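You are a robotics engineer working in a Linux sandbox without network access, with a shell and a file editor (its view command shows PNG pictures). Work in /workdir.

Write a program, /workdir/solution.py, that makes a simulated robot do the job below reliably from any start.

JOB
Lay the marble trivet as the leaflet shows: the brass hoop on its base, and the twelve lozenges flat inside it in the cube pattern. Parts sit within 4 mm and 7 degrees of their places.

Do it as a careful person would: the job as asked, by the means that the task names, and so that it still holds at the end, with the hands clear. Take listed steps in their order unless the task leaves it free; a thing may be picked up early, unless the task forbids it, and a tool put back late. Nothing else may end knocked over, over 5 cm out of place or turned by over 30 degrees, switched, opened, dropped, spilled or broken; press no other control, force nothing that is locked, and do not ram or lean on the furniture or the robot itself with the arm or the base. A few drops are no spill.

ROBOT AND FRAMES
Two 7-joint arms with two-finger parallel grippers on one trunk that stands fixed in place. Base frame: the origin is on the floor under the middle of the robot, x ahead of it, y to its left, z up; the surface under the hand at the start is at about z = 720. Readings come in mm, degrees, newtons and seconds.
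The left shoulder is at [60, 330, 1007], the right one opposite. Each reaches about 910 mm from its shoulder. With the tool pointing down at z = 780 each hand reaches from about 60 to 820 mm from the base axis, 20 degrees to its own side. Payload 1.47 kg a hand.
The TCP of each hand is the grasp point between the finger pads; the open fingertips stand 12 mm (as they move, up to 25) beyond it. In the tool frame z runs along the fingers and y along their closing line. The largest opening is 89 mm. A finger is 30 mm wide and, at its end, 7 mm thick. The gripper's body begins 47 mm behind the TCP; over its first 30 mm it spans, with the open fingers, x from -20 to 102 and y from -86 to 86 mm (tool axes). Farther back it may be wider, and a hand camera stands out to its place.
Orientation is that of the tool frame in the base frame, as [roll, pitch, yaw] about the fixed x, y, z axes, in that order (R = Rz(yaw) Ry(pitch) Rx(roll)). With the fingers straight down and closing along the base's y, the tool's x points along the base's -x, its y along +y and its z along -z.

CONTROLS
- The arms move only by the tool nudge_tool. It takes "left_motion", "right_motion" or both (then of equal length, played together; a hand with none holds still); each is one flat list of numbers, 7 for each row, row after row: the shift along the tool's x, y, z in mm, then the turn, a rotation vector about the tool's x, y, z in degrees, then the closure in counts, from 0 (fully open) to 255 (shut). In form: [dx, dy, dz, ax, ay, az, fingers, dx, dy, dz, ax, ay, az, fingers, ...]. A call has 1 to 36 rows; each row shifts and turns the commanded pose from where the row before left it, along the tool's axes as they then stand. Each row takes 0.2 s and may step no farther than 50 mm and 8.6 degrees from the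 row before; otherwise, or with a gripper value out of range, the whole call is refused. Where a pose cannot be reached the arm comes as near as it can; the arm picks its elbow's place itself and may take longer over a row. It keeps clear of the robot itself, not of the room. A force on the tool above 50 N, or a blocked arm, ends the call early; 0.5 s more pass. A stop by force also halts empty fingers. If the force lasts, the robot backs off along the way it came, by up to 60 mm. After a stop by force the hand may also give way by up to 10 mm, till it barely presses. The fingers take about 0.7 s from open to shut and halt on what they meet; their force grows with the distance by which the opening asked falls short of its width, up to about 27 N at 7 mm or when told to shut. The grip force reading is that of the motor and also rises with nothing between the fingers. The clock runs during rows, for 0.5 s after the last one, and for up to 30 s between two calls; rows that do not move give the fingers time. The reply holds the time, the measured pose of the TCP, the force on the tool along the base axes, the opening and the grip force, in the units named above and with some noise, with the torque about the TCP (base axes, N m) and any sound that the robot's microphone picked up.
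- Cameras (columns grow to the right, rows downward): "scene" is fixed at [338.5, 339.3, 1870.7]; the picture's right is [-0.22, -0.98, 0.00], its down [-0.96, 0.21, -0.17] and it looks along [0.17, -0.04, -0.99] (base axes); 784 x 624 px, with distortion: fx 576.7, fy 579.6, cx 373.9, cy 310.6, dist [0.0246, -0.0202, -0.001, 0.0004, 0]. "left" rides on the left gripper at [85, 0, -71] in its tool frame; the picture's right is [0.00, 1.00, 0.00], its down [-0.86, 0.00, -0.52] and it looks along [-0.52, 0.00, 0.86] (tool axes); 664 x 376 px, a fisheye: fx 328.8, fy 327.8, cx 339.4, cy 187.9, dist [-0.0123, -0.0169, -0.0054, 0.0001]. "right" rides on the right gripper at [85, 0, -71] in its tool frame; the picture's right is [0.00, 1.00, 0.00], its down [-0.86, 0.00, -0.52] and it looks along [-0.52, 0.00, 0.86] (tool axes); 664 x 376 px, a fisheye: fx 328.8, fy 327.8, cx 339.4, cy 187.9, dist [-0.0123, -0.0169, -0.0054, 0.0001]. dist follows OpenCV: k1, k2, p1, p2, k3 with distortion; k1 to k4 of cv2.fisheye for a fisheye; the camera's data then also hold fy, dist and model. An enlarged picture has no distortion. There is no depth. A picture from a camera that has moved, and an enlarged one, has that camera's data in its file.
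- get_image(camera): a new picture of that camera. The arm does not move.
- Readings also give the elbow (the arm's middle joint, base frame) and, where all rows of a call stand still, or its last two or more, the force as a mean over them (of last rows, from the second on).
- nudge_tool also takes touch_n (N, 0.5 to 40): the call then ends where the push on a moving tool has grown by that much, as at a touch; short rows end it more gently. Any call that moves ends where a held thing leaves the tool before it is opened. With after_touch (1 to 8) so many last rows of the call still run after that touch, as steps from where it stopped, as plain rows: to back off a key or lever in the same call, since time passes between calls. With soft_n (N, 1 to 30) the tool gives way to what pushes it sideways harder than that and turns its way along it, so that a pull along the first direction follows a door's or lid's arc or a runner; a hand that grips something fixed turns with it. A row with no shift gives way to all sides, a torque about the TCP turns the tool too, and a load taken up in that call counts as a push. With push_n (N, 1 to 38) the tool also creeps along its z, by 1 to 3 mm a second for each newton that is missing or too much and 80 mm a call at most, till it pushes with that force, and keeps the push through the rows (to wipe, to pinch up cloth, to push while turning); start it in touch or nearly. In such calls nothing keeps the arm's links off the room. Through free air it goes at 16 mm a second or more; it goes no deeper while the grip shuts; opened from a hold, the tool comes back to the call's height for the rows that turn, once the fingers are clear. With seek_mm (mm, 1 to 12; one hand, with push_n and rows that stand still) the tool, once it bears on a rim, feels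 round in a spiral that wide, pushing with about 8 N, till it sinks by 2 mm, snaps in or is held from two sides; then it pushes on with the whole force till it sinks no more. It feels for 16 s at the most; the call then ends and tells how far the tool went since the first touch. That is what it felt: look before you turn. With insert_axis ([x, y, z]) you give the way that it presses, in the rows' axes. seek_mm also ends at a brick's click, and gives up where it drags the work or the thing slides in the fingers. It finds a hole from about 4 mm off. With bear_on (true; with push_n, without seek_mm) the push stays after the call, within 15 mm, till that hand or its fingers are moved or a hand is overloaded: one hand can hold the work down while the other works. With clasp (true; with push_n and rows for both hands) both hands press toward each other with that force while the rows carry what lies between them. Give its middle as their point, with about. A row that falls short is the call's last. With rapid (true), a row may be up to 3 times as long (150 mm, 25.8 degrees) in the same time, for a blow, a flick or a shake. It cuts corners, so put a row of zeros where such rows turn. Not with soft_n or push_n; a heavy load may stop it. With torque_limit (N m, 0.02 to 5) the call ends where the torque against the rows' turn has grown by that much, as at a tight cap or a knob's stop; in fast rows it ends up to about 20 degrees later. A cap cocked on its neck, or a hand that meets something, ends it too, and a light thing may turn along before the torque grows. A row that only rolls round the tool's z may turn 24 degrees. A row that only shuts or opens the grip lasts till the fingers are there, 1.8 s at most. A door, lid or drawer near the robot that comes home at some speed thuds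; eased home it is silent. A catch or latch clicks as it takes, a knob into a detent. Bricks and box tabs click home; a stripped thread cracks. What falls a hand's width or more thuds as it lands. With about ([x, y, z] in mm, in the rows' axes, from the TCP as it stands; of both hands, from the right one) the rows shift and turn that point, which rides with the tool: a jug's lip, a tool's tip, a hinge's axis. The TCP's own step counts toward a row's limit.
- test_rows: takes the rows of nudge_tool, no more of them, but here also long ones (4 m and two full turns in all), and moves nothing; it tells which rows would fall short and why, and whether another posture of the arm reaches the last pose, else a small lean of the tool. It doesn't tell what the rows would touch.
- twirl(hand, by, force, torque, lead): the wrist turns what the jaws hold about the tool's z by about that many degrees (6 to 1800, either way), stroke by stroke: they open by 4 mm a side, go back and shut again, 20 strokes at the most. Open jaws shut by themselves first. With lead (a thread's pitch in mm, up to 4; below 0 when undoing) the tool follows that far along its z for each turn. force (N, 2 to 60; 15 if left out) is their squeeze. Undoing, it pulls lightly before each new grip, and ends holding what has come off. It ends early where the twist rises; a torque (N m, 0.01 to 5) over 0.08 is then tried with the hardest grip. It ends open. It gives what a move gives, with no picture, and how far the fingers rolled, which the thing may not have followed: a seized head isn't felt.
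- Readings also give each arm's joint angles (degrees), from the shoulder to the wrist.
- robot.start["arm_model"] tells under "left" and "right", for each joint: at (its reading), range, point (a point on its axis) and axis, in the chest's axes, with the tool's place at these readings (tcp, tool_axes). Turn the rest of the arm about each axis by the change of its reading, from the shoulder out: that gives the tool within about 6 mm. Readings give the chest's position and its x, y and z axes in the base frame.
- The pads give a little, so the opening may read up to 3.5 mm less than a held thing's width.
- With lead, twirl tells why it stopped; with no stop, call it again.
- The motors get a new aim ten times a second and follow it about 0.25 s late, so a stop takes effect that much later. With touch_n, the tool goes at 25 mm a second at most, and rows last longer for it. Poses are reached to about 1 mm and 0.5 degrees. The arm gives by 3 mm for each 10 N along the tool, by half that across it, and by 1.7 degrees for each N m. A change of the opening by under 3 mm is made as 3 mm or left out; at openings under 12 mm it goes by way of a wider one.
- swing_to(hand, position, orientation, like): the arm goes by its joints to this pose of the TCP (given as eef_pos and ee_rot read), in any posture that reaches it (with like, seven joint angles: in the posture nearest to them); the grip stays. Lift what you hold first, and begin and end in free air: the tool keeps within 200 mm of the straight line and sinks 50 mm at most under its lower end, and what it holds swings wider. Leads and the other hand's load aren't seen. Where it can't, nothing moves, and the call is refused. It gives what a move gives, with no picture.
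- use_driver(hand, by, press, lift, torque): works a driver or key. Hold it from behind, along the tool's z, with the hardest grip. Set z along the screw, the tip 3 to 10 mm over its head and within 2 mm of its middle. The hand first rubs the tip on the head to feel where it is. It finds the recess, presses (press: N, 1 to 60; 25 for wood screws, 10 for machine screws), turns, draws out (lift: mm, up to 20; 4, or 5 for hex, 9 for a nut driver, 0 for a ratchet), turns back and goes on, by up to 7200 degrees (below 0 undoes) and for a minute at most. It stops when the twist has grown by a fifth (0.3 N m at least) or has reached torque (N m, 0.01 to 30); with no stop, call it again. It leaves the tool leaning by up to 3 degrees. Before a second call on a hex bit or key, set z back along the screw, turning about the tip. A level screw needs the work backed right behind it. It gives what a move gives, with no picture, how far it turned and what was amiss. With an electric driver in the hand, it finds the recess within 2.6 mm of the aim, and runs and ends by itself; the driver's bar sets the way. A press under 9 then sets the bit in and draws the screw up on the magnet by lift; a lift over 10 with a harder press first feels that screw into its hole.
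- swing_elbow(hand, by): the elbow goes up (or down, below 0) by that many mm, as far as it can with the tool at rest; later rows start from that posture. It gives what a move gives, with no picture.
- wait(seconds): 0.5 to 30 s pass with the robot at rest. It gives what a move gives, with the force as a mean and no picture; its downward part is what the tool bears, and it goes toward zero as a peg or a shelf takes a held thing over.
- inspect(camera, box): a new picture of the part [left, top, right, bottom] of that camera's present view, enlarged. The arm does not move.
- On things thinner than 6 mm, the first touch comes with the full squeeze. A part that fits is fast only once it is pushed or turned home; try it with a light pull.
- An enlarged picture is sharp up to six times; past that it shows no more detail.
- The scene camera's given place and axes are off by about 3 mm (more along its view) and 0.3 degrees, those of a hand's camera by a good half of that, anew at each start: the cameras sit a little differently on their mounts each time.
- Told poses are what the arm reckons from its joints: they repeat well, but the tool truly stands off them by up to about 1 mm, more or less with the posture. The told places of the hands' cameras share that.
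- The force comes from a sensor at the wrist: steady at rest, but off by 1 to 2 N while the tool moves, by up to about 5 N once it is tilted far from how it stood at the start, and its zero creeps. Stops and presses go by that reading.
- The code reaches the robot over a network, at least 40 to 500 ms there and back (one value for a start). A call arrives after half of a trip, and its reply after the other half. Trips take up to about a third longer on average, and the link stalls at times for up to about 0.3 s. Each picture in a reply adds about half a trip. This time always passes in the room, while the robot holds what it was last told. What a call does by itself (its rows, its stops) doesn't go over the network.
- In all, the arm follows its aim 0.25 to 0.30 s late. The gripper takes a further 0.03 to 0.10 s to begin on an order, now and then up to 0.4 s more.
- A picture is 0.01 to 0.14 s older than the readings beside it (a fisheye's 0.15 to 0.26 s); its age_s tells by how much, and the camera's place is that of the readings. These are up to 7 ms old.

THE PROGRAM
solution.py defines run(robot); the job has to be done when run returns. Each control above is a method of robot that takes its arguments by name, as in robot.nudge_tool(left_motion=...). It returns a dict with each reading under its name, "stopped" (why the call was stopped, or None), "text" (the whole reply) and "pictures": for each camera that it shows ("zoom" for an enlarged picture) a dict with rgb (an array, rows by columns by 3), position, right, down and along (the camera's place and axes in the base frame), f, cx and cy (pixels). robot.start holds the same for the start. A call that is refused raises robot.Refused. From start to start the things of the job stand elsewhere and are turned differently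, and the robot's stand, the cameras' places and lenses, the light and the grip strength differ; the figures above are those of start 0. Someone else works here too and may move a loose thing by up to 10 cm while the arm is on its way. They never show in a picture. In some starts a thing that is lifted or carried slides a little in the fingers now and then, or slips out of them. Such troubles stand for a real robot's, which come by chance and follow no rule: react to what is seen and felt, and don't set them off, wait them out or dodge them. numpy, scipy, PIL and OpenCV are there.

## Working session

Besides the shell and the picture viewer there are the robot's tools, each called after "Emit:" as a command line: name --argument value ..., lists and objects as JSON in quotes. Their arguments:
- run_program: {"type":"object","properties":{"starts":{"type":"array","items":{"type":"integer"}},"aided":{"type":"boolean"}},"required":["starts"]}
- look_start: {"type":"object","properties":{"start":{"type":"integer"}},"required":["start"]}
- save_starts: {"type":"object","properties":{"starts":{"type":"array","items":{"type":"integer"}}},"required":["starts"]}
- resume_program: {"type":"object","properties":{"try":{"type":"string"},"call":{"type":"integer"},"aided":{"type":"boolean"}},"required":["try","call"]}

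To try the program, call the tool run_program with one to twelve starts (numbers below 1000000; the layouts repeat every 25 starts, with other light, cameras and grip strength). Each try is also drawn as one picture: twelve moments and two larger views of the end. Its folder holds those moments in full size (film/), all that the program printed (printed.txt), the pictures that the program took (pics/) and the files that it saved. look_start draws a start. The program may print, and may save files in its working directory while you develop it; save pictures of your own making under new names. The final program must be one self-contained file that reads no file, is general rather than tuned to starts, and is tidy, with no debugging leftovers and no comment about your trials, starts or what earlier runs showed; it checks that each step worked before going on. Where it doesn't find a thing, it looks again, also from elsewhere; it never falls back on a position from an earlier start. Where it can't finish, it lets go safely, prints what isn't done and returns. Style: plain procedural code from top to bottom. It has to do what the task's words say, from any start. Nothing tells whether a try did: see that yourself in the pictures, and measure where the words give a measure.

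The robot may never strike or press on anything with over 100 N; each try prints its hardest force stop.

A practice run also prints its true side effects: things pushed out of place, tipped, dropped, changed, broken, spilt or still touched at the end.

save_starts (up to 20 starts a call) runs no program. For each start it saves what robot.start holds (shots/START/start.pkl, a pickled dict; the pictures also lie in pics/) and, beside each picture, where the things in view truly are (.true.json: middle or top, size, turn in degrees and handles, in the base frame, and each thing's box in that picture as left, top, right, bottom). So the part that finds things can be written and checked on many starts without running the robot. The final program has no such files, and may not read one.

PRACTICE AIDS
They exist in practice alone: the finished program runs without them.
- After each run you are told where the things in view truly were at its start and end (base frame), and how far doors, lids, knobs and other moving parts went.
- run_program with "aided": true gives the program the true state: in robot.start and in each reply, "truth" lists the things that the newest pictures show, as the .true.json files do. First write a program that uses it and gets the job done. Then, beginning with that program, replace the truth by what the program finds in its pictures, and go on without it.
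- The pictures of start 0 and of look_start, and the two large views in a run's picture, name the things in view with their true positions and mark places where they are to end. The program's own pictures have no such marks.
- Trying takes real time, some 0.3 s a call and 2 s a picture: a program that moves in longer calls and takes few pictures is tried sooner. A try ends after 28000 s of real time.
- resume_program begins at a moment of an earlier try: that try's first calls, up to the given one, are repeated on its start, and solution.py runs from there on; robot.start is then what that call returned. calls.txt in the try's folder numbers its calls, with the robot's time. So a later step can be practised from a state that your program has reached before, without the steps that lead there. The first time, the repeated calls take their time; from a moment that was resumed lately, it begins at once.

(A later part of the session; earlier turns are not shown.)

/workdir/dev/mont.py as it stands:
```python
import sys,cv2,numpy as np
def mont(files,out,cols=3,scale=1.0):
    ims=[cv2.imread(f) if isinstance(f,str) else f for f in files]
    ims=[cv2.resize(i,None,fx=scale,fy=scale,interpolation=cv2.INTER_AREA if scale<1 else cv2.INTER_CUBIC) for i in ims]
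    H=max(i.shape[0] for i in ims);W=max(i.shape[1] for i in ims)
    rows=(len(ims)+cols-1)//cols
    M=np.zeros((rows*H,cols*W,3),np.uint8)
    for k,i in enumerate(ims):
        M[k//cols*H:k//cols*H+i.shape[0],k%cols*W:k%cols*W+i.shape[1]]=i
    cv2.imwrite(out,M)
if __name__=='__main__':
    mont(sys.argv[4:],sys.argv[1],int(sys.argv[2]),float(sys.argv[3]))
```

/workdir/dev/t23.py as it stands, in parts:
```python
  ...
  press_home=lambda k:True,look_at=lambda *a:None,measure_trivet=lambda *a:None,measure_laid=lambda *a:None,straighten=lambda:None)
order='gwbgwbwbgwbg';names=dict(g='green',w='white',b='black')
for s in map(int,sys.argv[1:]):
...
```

Emit:
run_program --starts '[411,413,414,415,419,424]'

```text
start 411: the program ran to its end; ended at 956 s after 682 calls; force stops 0; side effects: none; picture: runs/036_start411/film.png
truly, at the start (base frame, mm): brass hoop middle [457.0, 549.0, 726.0], turned -88.0 degrees; marble lozenge middle [415.0, 209.0, 725.0], turned 42.0 degrees; marble lozenge middle [279.0, 112.0, 725.0], turned 71.0 degrees; marble lozenge middle [609.0, -80.0, 725.0], turned 23.0 degrees; marble lozenge middle [418.0, 330.0, 725.0], turned -77.0 degrees; marble lozenge middle [343.0, 2.0, 725.0], turned 12.0 degrees; marble lozenge middle [650.0, 531.0, 725.0], turned -64.0 degrees; marble lozenge middle [456.0, 107.0, 725.0], turned 110.0 degrees; marble lozenge middle [741.0, 357.0, 725.0], turned -72.0 degrees; marble lozenge middle [719.0, 116.0, 725.0], turned 2.0 degrees; marble lozenge middle [736.0, 632.0, 725.0], turned 136.0 degrees; marble lozenge middle [562.0, 110.0, 725.0], turned -105.0 degrees; marble lozenge middle [618.0, -2.0, 725.0], turned -8.0 degrees; trivet base middle [605.0, 330.0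, 726.0], turned -90.0 degrees
truly, at the end (base frame, mm): brass hoop middle [605.0, 330.0, 733.0], turned -90.0 degrees; marble lozenge middle [553.0, 301.0, 737.0], turned 120.0 degrees; marble lozenge middle [641.0, 330.0, 737.0], turned 0.0 degrees; marble lozenge middle [554.0, 361.0, 737.0], turned 60.0 degrees; marble lozenge middle [658.0, 361.0, 737.0], turned -60.0 degrees; marble lozenge middle [571.0, 330.0, 737.0], turned 0.0 degrees; marble lozenge middle [589.0, 300.0, 737.0], turned -120.0 degrees; marble lozenge middle [606.0, 391.0, 737.0], turned 180.0 degrees; marble lozenge middle [623.0, 361.0, 737.0], turned -120.0 degrees; marble lozenge middle [623.0, 301.0, 737.0], turned -59.0 degrees; marble lozenge middle [607.0, 270.0, 737.0], turned -179.0 degrees; marble lozenge middle [658.0, 300.0, 737.0], turned -120.0 degrees; marble lozenge middle [589.0, 361.0, 737.0], turned -61.0 degrees; trivet base middle [605.0, 330.0, 726.0], turned -90.0 degrees; leaflet middle [889.0, 310.0, 853.0], turned -90.0 degrees
Setback: stopped (left hand): the held thing left the tool; the commanded pose is now the measured one
Setback: stopped (left hand): the held thing left the tool; the commanded pose is now the measured one
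Setback: stopped (left hand): the held thing left the tool; the commanded pose is now the measured one
The trivet is laid.

start 413: the program ran to its end; ended at 1264 s after 973 calls; force stops 0; side effects: none; picture: runs/036_start413/film.png
truly, at the start (base frame, mm): brass hoop middle [579.0, 606.0, 726.0], turned 86.0 degrees; marble lozenge middle [413.0, 106.0, 725.0], turned 97.0 degrees; marble lozenge middle [496.0, 280.0, 725.0], turned -43.0 degrees; marble lozenge middle [724.0, 68.0, 725.0], turned -25.0 degrees; marble lozenge middle [591.0, 186.0, 725.0], turned 78.0 degrees; marble lozenge middle [463.0, 193.0, 725.0], turned -172.0 degrees; marble lozenge middle [702.0, 482.0, 725.0], turned -74.0 degrees; marble lozenge middle [704.0, -105.0, 725.0], turned -140.0 degrees; marble lozenge middle [779.0, 442.0, 725.0], turned 100.0 degrees; marble lozenge middle [535.0, -92.0, 725.0], turned 25.0 degrees; marble lozenge middle [754.0, 619.0, 725.0], turned 27.0 degrees; marble lozenge middle [531.0, -13.0, 725.0], turned -170.0 degrees; marble lozenge middle [836.0, -3.0, 725.0], turned 84.0 degrees; trivet base middle [655.0, 330.0, 726.0], turned -90.0 degrees
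truly, at the end (base frame, mm): brass hoop middle [656.0, 330.0, 733.0], turned 30.0 degrees; marble lozenge middle [605.0, 301.0, 737.0], turned 120.0 degrees; marble lozenge middle [657.0, 390.0, 737.0], turned -1.0 degrees; marble lozenge middle [639.0, 301.0, 737.0], turned 60.0 degrees; marble lozenge middle [708.0, 361.0, 737.0], turned 120.0 degrees; marble lozenge middle [656.0, 271.0, 737.0], turned -180.0 degrees; marble lozenge middle [673.0, 361.0, 737.0], turned -121.0 degrees; marble lozenge middle [622.0, 330.0, 737.0], turned 180.0 degrees; marble lozenge middle [708.0, 302.0, 737.0], turned 61.0 degrees; marble lozenge middle [639.0, 360.0, 737.0], turned 119.0 degrees; marble lozenge middle [690.0, 331.0, 737.0], turned 1.0 degrees; marble lozenge middle [605.0, 360.0, 737.0], turned -121.0 degrees; marble lozenge middle [673.0, 301.0, 737.0], turned 121.0 degrees; trivet base middle [655.0, 330.0, 726.0], turned -90.0 degrees; leaflet middle [948.0, 329.0, 853.0], turned -90.0 degrees
Setback: stopped (left hand): the held thing left the tool; the commanded pose is now the measured one
Setback: stopped (left hand): the held thing left the tool; the commanded pose is now the measured one
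Setback: stopped (left hand): the held thing left the tool; the commanded pose is now the measured one
The trivet is laid.

start 414: the program ran to its end; ended at 843 s after 647 calls; force stops 0; side effects: none; picture: runs/036_start414/film.png
truly, at the start (base frame, mm): brass hoop middle [568.0, 624.0, 726.0], turned 137.0 degrees; marble lozenge middle [393.0, 146.0, 725.0], turned -80.0 degrees; marble lozenge middle [534.0, 445.0, 725.0], turned -104.0 degrees; marble lozenge middle [744.0, 125.0, 725.0], turned 95.0 degrees; marble lozenge middle [600.0, 234.0, 725.0], turned -29.0 degrees; marble lozenge middle [482.0, 348.0, 725.0], turned 78.0 degrees; marble lozenge middle [799.0, 451.0, 725.0], turned -74.0 degrees; marble lozenge middle [447.0, -29.0, 725.0], turned 101.0 degrees; marble lozenge middle [800.0, 739.0, 725.0], turned 82.0 degrees; marble lozenge middle [633.0, -1.0, 725.0], turned -39.0 degrees; marble lozenge middle [747.0, 609.0, 725.0], turned -20.0 degrees; marble lozenge middle [772.0, 220.0, 725.0], turned 179.0 degrees; marble lozenge middle [526.0, 133.0, 725.0], turned -164.0 degrees; trivet base middle [655.0, 380.0, 726.0], turned -90.0 degrees
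truly, at the end (base frame, mm): brass hoop middle [656.0, 380.0, 733.0], turned 90.0 degrees; marble lozenge middle [674.0, 350.0, 737.0], turned -61.0 degrees; marble lozenge middle [656.0, 440.0, 737.0], turned -180.0 degrees; marble lozenge middle [708.0, 350.0, 737.0], turned -120.0 degrees; marble lozenge middle [708.0, 410.0, 737.0], turned -60.0 degrees; marble lozenge middle [656.0, 319.0, 737.0], turned 0.0 degrees; marble lozenge middle [674.0, 410.0, 737.0], turned 60.0 degrees; marble lozenge middle [622.0, 379.0, 737.0], turned -180.0 degrees; marble lozenge middle [605.0, 410.0, 737.0], turned 60.0 degrees; marble lozenge middle [639.0, 409.0, 737.0], turned -60.0 degrees; marble lozenge middle [691.0, 380.0, 737.0], turned 0.0 degrees; marble lozenge middle [639.0, 350.0, 737.0], turned -120.0 degrees; marble lozenge middle [605.0, 349.0, 737.0], turned -60.0 degrees; trivet base middle [655.0, 380.0, 726.0], turned -90.0 degrees; leaflet middle [945.0, 380.0, 853.0], turned -89.0 degrees
The trivet is laid.

start 415: the program ran to its end; ended at 1020 s after 634 calls; force stops 0; side effects: none; picture: runs/036_start415/film.png
truly, at the start (base frame, mm): brass hoop middle [415.0, 438.0, 726.0], turned 111.0 degrees; marble lozenge middle [603.0, -19.0, 725.0], turned -115.0 degrees; marble lozenge middle [342.0, 165.0, 725.0], turned -28.0 degrees; marble lozenge middle [763.0, -56.0, 725.0], turned 180.0 degrees; marble lozenge middle [677.0, 2.0, 725.0], turned 92.0 degrees; marble lozenge middle [526.0, 134.0, 725.0], turned 81.0 degrees; marble lozenge middle [621.0, 544.0, 725.0], turned 73.0 degrees; marble lozenge middle [385.0, 77.0, 725.0], turned -35.0 degrees; marble lozenge middle [439.0, 246.0, 725.0], turned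 69.0 degrees; marble lozenge middle [729.0, 131.0, 725.0], turned 52.0 degrees; marble lozenge middle [767.0, 663.0, 725.0], turned -68.0 degrees; marble lozenge middle [734.0, 295.0, 725.0], turned -10.0 degrees; marble lozenge middle [435.0, -46.0, 725.0], turned 168.0 degrees; trivet base middle [605.0, 330.0, 726.0], turned -90.0 degrees
truly, at the end (base frame, mm): brass hoop middle [606.0, 330.0, 733.0], turned 90.0 degrees; marble lozenge middle [623.0, 301.0, 737.0], turned -60.0 degrees; marble lozenge middle [606.0, 269.0, 737.0], turned 1.0 degrees; marble lozenge middle [554.0, 361.0, 737.0], turned -119.0 degrees; marble lozenge middle [554.0, 301.0, 737.0], turned 120.0 degrees; marble lozenge middle [606.0, 390.0, 737.0], turned 0.0 degrees; marble lozenge middle [658.0, 301.0, 737.0], turned 61.0 degrees; marble lozenge middle [640.0, 331.0, 737.0], turned 0.0 degrees; marble lozenge middle [588.0, 299.0, 737.0], turned 62.0 degrees; marble lozenge middle [658.0, 360.0, 737.0], turned -60.0 degrees; marble lozenge middle [571.0, 331.0, 737.0], turned -179.0 degrees; marble lozenge middle [624.0, 360.0, 737.0], turned -120.0 degrees; marble lozenge middle [589.0, 360.0, 737.0], turned -60.0 degrees; trivet base middle [605.0, 330.0, 726.0], turned -90.0 degrees; leaflet middle [896.0, 304.0, 853.0], turned -90.0 degrees
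Setback: stopped (left hand): the held thing left the tool; the commanded pose is now the measured one
The trivet is laid.

start 419: the program ran to its end; ended at 830 s after 611 calls; force stops 0; side effects: none; picture: runs/036_start419/film.png
truly, at the start (base frame, mm): brass hoop middle [509.0, 583.0, 726.0], turned -108.0 degrees; marble lozenge middle [771.0, -72.0, 725.0], turned 99.0 degrees; marble lozenge middle [420.0, 426.0, 725.0], turned 124.0 degrees; marble lozenge middle [555.0, 169.0, 725.0], turned -4.0 degrees; marble lozenge middle [457.0, 315.0, 725.0], turned 153.0 degrees; marble lozenge middle [632.0, 121.0, 725.0], turned 103.0 degrees; marble lozenge middle [734.0, 375.0, 725.0], turned -58.0 degrees; marble lozenge middle [617.0, -30.0, 725.0], turned -31.0 degrees; marble lozenge middle [728.0, 267.0, 725.0], turned -73.0 degrees; marble lozenge middle [521.0, -26.0, 725.0], turned -123.0 degrees; marble lozenge middle [748.0, 614.0, 725.0], turned -118.0 degrees; marble lozenge middle [723.0, 184.0, 725.0], turned -16.0 degrees; marble lozenge middle [469.0, 120.0, 725.0], turned 63.0 degrees; trivet base middle [605.0, 330.0, 726.0], turned -90.0 degrees
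truly, at the end (base frame, mm): brass hoop middle [606.0, 330.0, 733.0], turned -150.0 degrees; marble lozenge middle [588.0, 360.0, 737.0], turned 121.0 degrees; marble lozenge middle [608.0, 270.0, 737.0], turned 0.0 degrees; marble lozenge middle [658.0, 300.0, 737.0], turned 60.0 degrees; marble lozenge middle [658.0, 359.0, 737.0], turned 120.0 degrees; marble lozenge middle [606.0, 389.0, 737.0], turned 180.0 degrees; marble lozenge middle [624.0, 361.0, 737.0], turned -120.0 degrees; marble lozenge middle [572.0, 330.0, 737.0], turned 0.0 degrees; marble lozenge middle [590.0, 300.0, 737.0], turned -119.0 degrees; marble lozenge middle [624.0, 300.0, 737.0], turned -60.0 degrees; marble lozenge middle [641.0, 329.0, 737.0], turned 180.0 degrees; marble lozenge middle [554.0, 360.0, 737.0], turned 61.0 degrees; marble lozenge middle [555.0, 300.0, 737.0], turned 120.0 degrees; trivet base middle [605.0, 330.0, 726.0], turned -90.0 degrees; leaflet middle [899.0, 321.0, 853.0], turned -90.0 degrees
The trivet is laid.

start 424: the program ran to its end; ended at 1143 s after 823 calls; force stops 0; side effects: none; picture: runs/036_start424/film.png
truly, at the start (base frame, mm): brass hoop middle [542.0, 662.0, 726.0], turned -140.0 degrees; marble lozenge middle [538.0, 85.0, 725.0], turned -180.0 degrees; marble lozenge middle [509.0, 373.0, 725.0], turned -75.0 degrees; marble lozenge middle [760.0, 101.0, 725.0], turned -18.0 degrees; marble lozenge middle [520.0, 235.0, 725.0], turned -160.0 degrees; marble lozenge middle [616.0, 137.0, 725.0], turned 89.0 degrees; marble lozenge middle [720.0, 543.0, 725.0], turned 54.0 degrees; marble lozenge middle [388.0, 134.0, 725.0], turned -62.0 degrees; marble lozenge middle [477.0, 469.0, 725.0],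 turned -116.0 degrees; marble lozenge middle [619.0, -15.0, 725.0], turned 32.0 degrees; marble lozenge middle [793.0, 736.0, 725.0], turned 113.0 degrees; marble lozenge middle [678.0, 225.0, 725.0], turned -167.0 degrees; marble lozenge middle [432.0, 5.0, 725.0], turned 90.0 degrees; trivet base middle [655.0, 380.0, 726.0], turned -90.0 degrees
truly, at the end (base frame, mm): brass hoop middle [656.0, 380.0, 733.0], turned 150.0 degrees; marble lozenge middle [604.0, 349.0, 737.0], turned 120.0 degrees; marble lozenge middle [656.0, 440.0, 737.0], turned -179.0 degrees; marble lozenge middle [605.0, 409.0, 737.0], turned 61.0 degrees; marble lozenge middle [707.0, 411.0, 737.0], turned -59.0 degrees; marble lozenge middle [656.0, 320.0, 737.0], turned 0.0 degrees; marble lozenge middle [639.0, 350.0, 737.0], turned 60.0 degrees; marble lozenge middle [691.0, 381.0, 737.0], turned 1.0 degrees; marble lozenge middle [708.0, 352.0, 737.0], turned -118.0 degrees; marble lozenge middle [674.0, 351.0, 737.0], turned 120.0 degrees; marble lozenge middle [622.0, 379.0, 737.0], turned 0.0 degrees; marble lozenge middle [673.0, 410.0, 737.0], turned -120.0 degrees; marble lozenge middle [639.0, 410.0, 737.0], turned 121.0 degrees; trivet base middle [655.0, 380.0, 726.0], turned -90.0 degrees; leaflet middle [898.0, 390.0, 853.0], turned -86.0 degrees
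Setback: the hoop is not in the fingers as it should be
Setback: stopped (left hand): the held thing left the tool; the commanded pose is now the measured one
Setback: stopped (left hand): the held thing left the tool; the commanded pose is now the measured one
Setback: a lozenge does not lie where it was seen
The trivet is laid.
```

```bash
cd /workdir; ls runs | tail -14; ls runs/036_start424; grep -c "" runs/036_start424/printed.txt; cat runs/036_start424/printed.txt | head -20; cat dev/pics.py | head -30
```

```text
034_start312
034_start319
035_start400
035_start403
035_start406
035_start421
035_start422
035_start423
036_start411
036_start413
036_start414
036_start415
036_start419
036_start424
calls.txt
film
film.png
pics
printed.txt
solution.py
5
Setback: the hoop is not in the fingers as it should be
Setback: stopped (left hand): the held thing left the tool; the commanded pose is now the measured one
Setback: stopped (left hand): the held thing left the tool; the commanded pose is now the measured one
Setback: a lozenge does not lie where it was seen
The trivet is laid.
import sys,glob,cv2
sys.path.insert(0,'/workdir/dev')
from mont import mont
run=sys.argv[1]
C=sorted(glob.glob(f'/workdir/runs/{run}/pics/*_zoom.png')+glob.glob(f'/workdir/runs/{run}/pics/*_left.png'),key=lambda c:int(c.split('/')[-1].split('_')[0]))
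ims=[cv2.convertScaleAbs(cv2.imread(C[int(k)]),alpha=1.3) for k in sys.argv[4:]]
mont(ims,'/workdir/dev/a.png',int(sys.argv[2]),float(sys.argv[3]))
```

View /workdir/runs/036_start424/film.png

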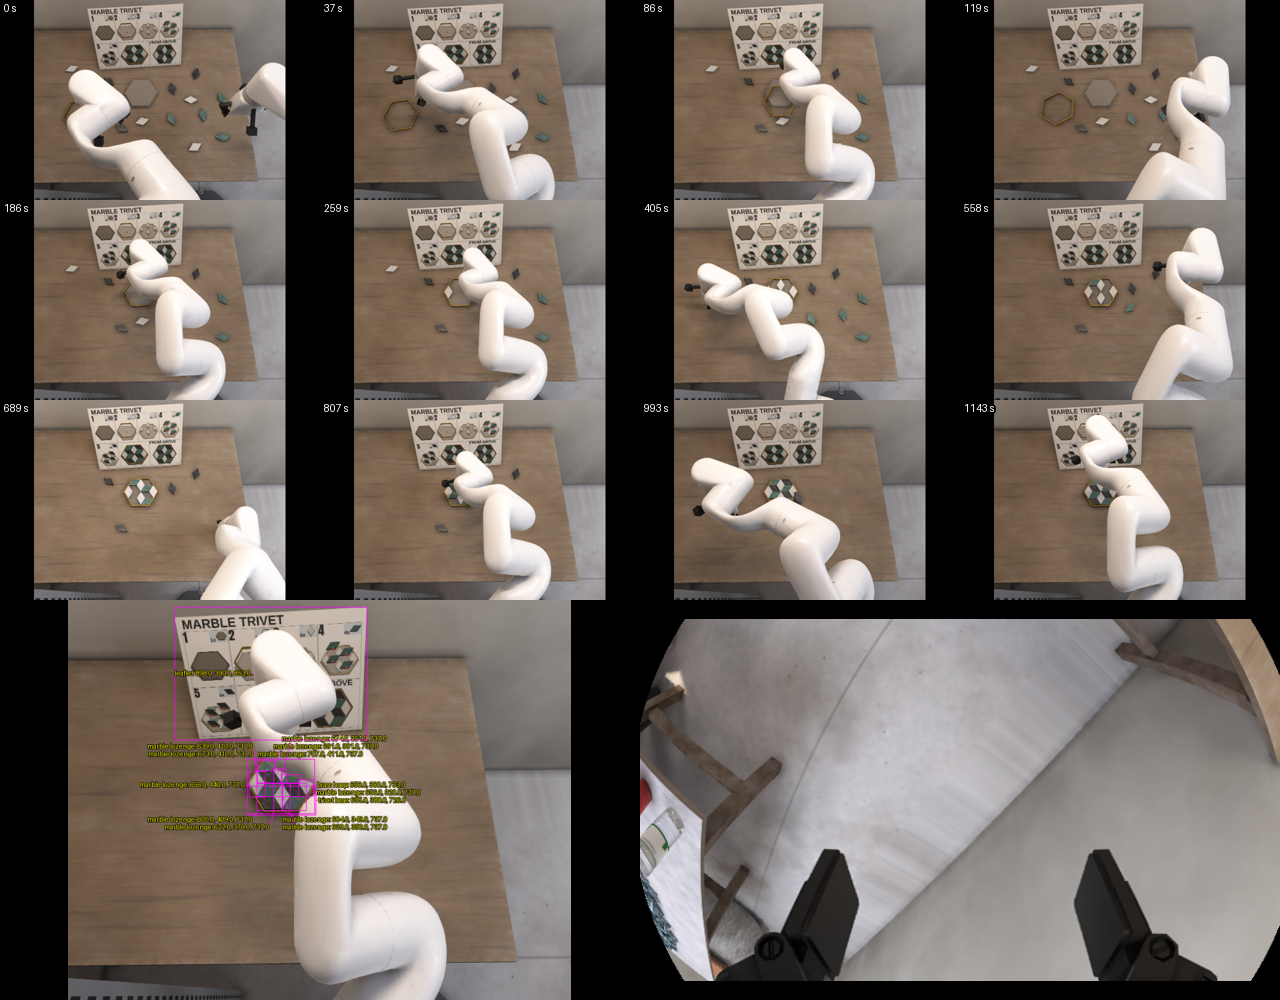

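```bash
cd /workdir; cat > dev/chk36.py <<'EOF'
import numpy as np,glob,cv2,sys
sys.path.insert(0,'/workdir/dev')
from mont import mont
R={411:((605,330),(605,330,-90),[(553,301,120),(641,330,0),(554,361,60),(658,361,-60),(571,330,0),(589,300,-120),(606,391,180),(623,361,-120),(623,301,-59),(607,270,-179),(658,300,-120),(589,361,-61)]),
413:((655,330),(656,330,30),[(605,301,120),(657,390,-1),(639,301,60),(708,361,120),(656,271,-180),(673,361,-121),(622,330,180),(708,302,61),(639,360,119),(690,331,1),(605,360,-121),(673,301,121)]),
414:((655,380),(656,380,90),[(674,350,-61),(656,440,-180),(708,350,-120),(708,410,-60),(656,319,0),(674,410,60),(622,379,-180),(605,410,60),(639,409,-60),(691,380,0),(639,350,-120),(605,349,-60)]),
415:((605,330),(606,330,90),[(623,301,-60),(606,269,1),(554,361,-119),(554,301,120),(606,390,0),(658,301,61),(640,331,0),(588,299,62),(658,360,-60),(571,331,-179),(624,360,-120),(589,360,-60)]),
419:((605,330),(606,330,-150),[(588,360,121),(608,270,0),(658,300,60),(658,359,120),(606,389,180),(624,361,-120),(572,330,0),(590,300,-119),(624,300,-60),(641,329,180),(554,360,61),(555,300,120)]),
424:((655,380),(656,380,150),[(604,349,120),(656,440,-179),(605,409,61),(707,411,-59),(656,320,0),(639,350,60),(691,381,1),(708,352,-118),(674,351,120),(622,379,0),(673,410,-120),(639,410,121)])}
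a=17.32
P={'w':([(0,60),(0,-60),(-2*a,0),(2*a,0)],0),'g':([(3*a,30),(-3*a,-30),(a,-30),(-a,30)],120),'b':([(a,30),(-a,-30),(3*a,-30),(-3*a,30)],60)}
for s,(b,h,L) in R.items():
    e=[];t=[];used=set()
    for c,(x,y,r) in zip('gwbgwbwbgwbg',L):
        d=[np.hypot(x-b[0]-p[0],y-b[1]-p[1]) for p in P[c][0]]
        used.add((c,int(np.argmin(d)))); e.append(min(d)); t.append(abs((r-P[c][1]+90)%180-90))
    print(s,'places',len(used),'max mm %.1f'%max(e),'max deg',max(t),'hoop mm %.1f'%np.hypot(h[0]-b[0],h[1]-b[1]),'deg',abs((h[2]+90+30)%60-30))
ims=[]
for run in sorted(glob.glob('/workdir/runs/035_*')+glob.glob('/workdir/runs/036_*')):
    C=sorted(glob.glob(run+'/pics/*_zoom.png'),key=lambda c:int(c.split('/')[-1].split('_')[0]))
    im=cv2.convertScaleAbs(cv2.imread(C[-1]),alpha=1.3)
    im=cv2.resize(im,(400,int(400*im.shape[0]/im.shape[1])))
    c=np.zeros((330,400,3),np.uint8); hh=min(330,im.shape[0]); o=(im.shape[0]-hh)//2; c[:hh]=im[o:o+hh]
    cv2.putText(c,run[-3:],(5,22),0,.7,(0,255,255),2); ims.append(c)
cv2.imwrite('/workdir/dev/a.png',np.vstack([np.hstack(ims[i:i+4]) for i in range(0,12,4)]))
EOF
python3 dev/chk36.py; for r in runs/035_* runs/036_*; do cmp -s $r/solution.py solution.py && echo "$r same: $(grep -c 'left the tool' $r/printed.txt) slips, $(grep -c Setback $r/printed.txt) setbacks"; done
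```

```text
411 places 12 max mm 2.0 max deg 1 hoop mm 0.0 deg 0
413 places 12 max mm 2.3 max deg 1 hoop mm 1.0 deg 0
414 places 12 max mm 2.2 max deg 1 hoop mm 1.0 deg 0
415 places 12 max mm 1.7 max deg 2 hoop mm 1.0 deg 0
419 places 12 max mm 3.0 max deg 1 hoop mm 1.0 deg 0
424 places 12 max mm 2.3 max deg 2 hoop mm 1.0 deg 0
runs/035_start400 same: 0 slips, 0 setbacks
runs/035_start403 same: 0 slips, 0 setbacks
runs/035_start406 same: 0 slips, 0 setbacks
runs/035_start421 same: 0 slips, 0 setbacks
runs/035_start422 same: 0 slips, 0 setbacks
runs/035_start423 same: 0 slips, 0 setbacks
runs/036_start411 same: 3 slips, 3 setbacks
runs/036_start413 same: 3 slips, 3 setbacks
runs/036_start414 same: 0 slips, 0 setbacks
runs/036_start415 same: 1 slips, 1 setbacks
runs/036_start419 same: 0 slips, 0 setbacks
runs/036_start424 same: 2 slips, 4 setbacks
```

View /workdir/dev/a.png

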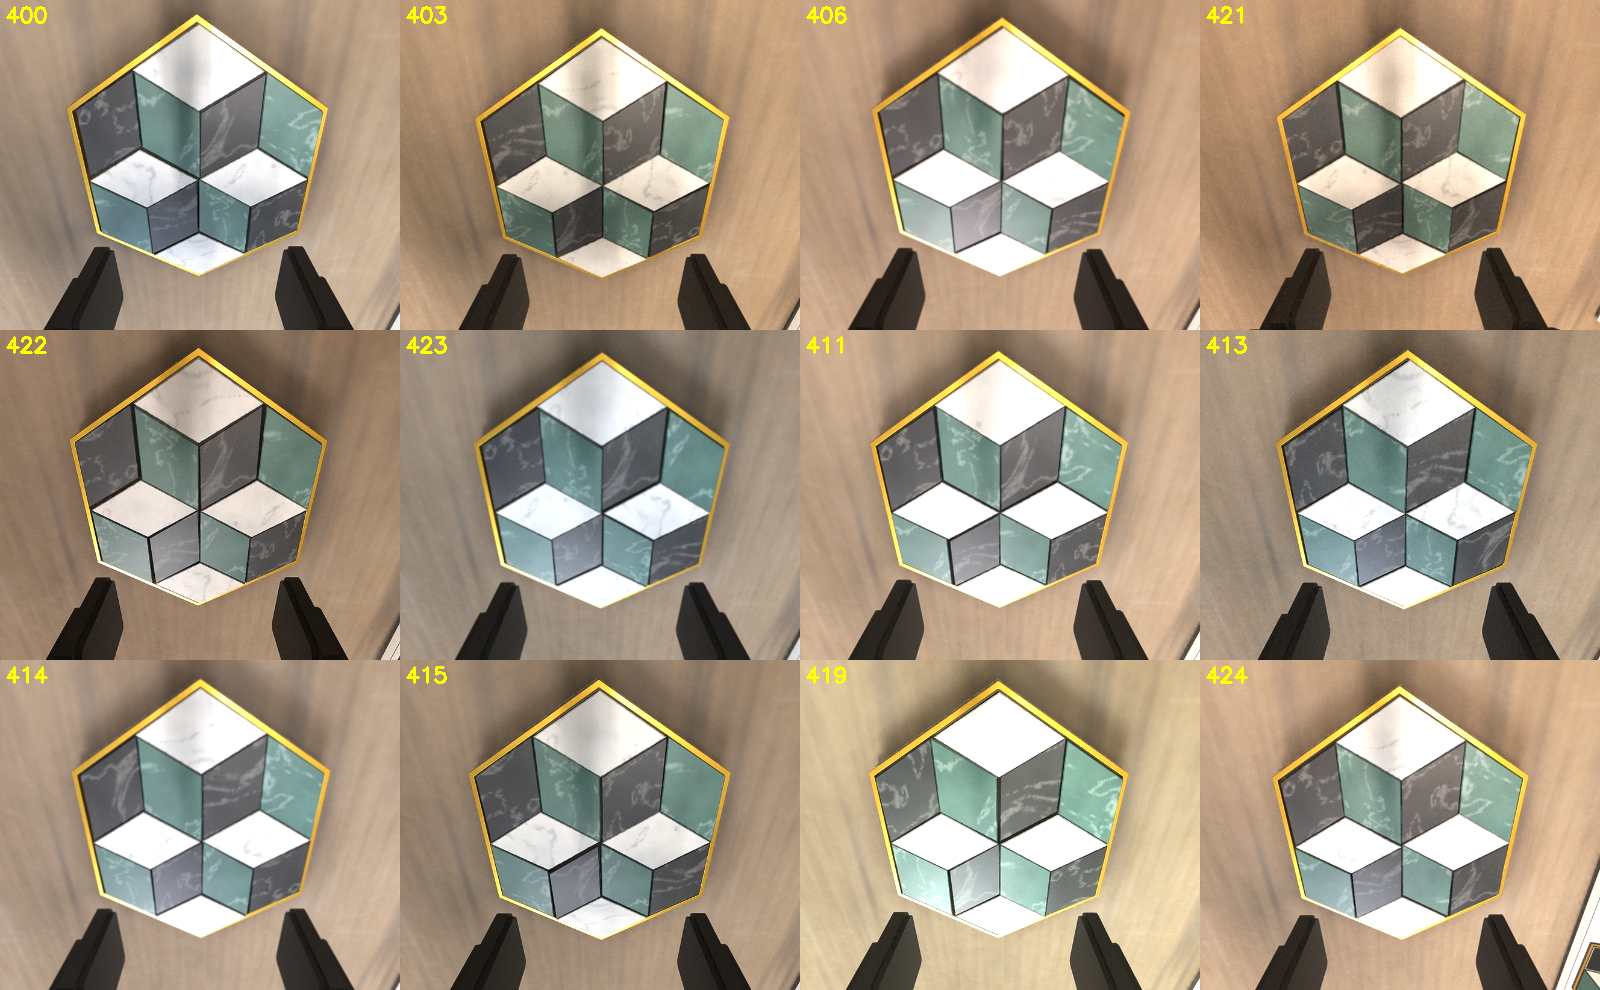

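```bash
cd /workdir; for s in 411 413 415 424; do echo == $s; grep -n -i "left the tool\|thud\|stopped" runs/036_start$s/calls.txt | cut -c1-220 | head; done; head -5 runs/036_start424/calls.txt | cut -c1-200; grep -n "open(\|pickle\|truth\|imwrite\|np.load\|np.save" solution.py; grep -n -i "#.*\(start [0-9]\|trial\|earlier run\|debug\)" solution.py; python3 -m py_compile solution.py && echo compiles
```

```text
== 411
== 413
== 415
== 424
1 3.7 s nudge_tool
2 6.4 s nudge_tool
3 11.0 s swing_to
4 12.5 s wait
5 13.4 s nudge_tool
compiles
```

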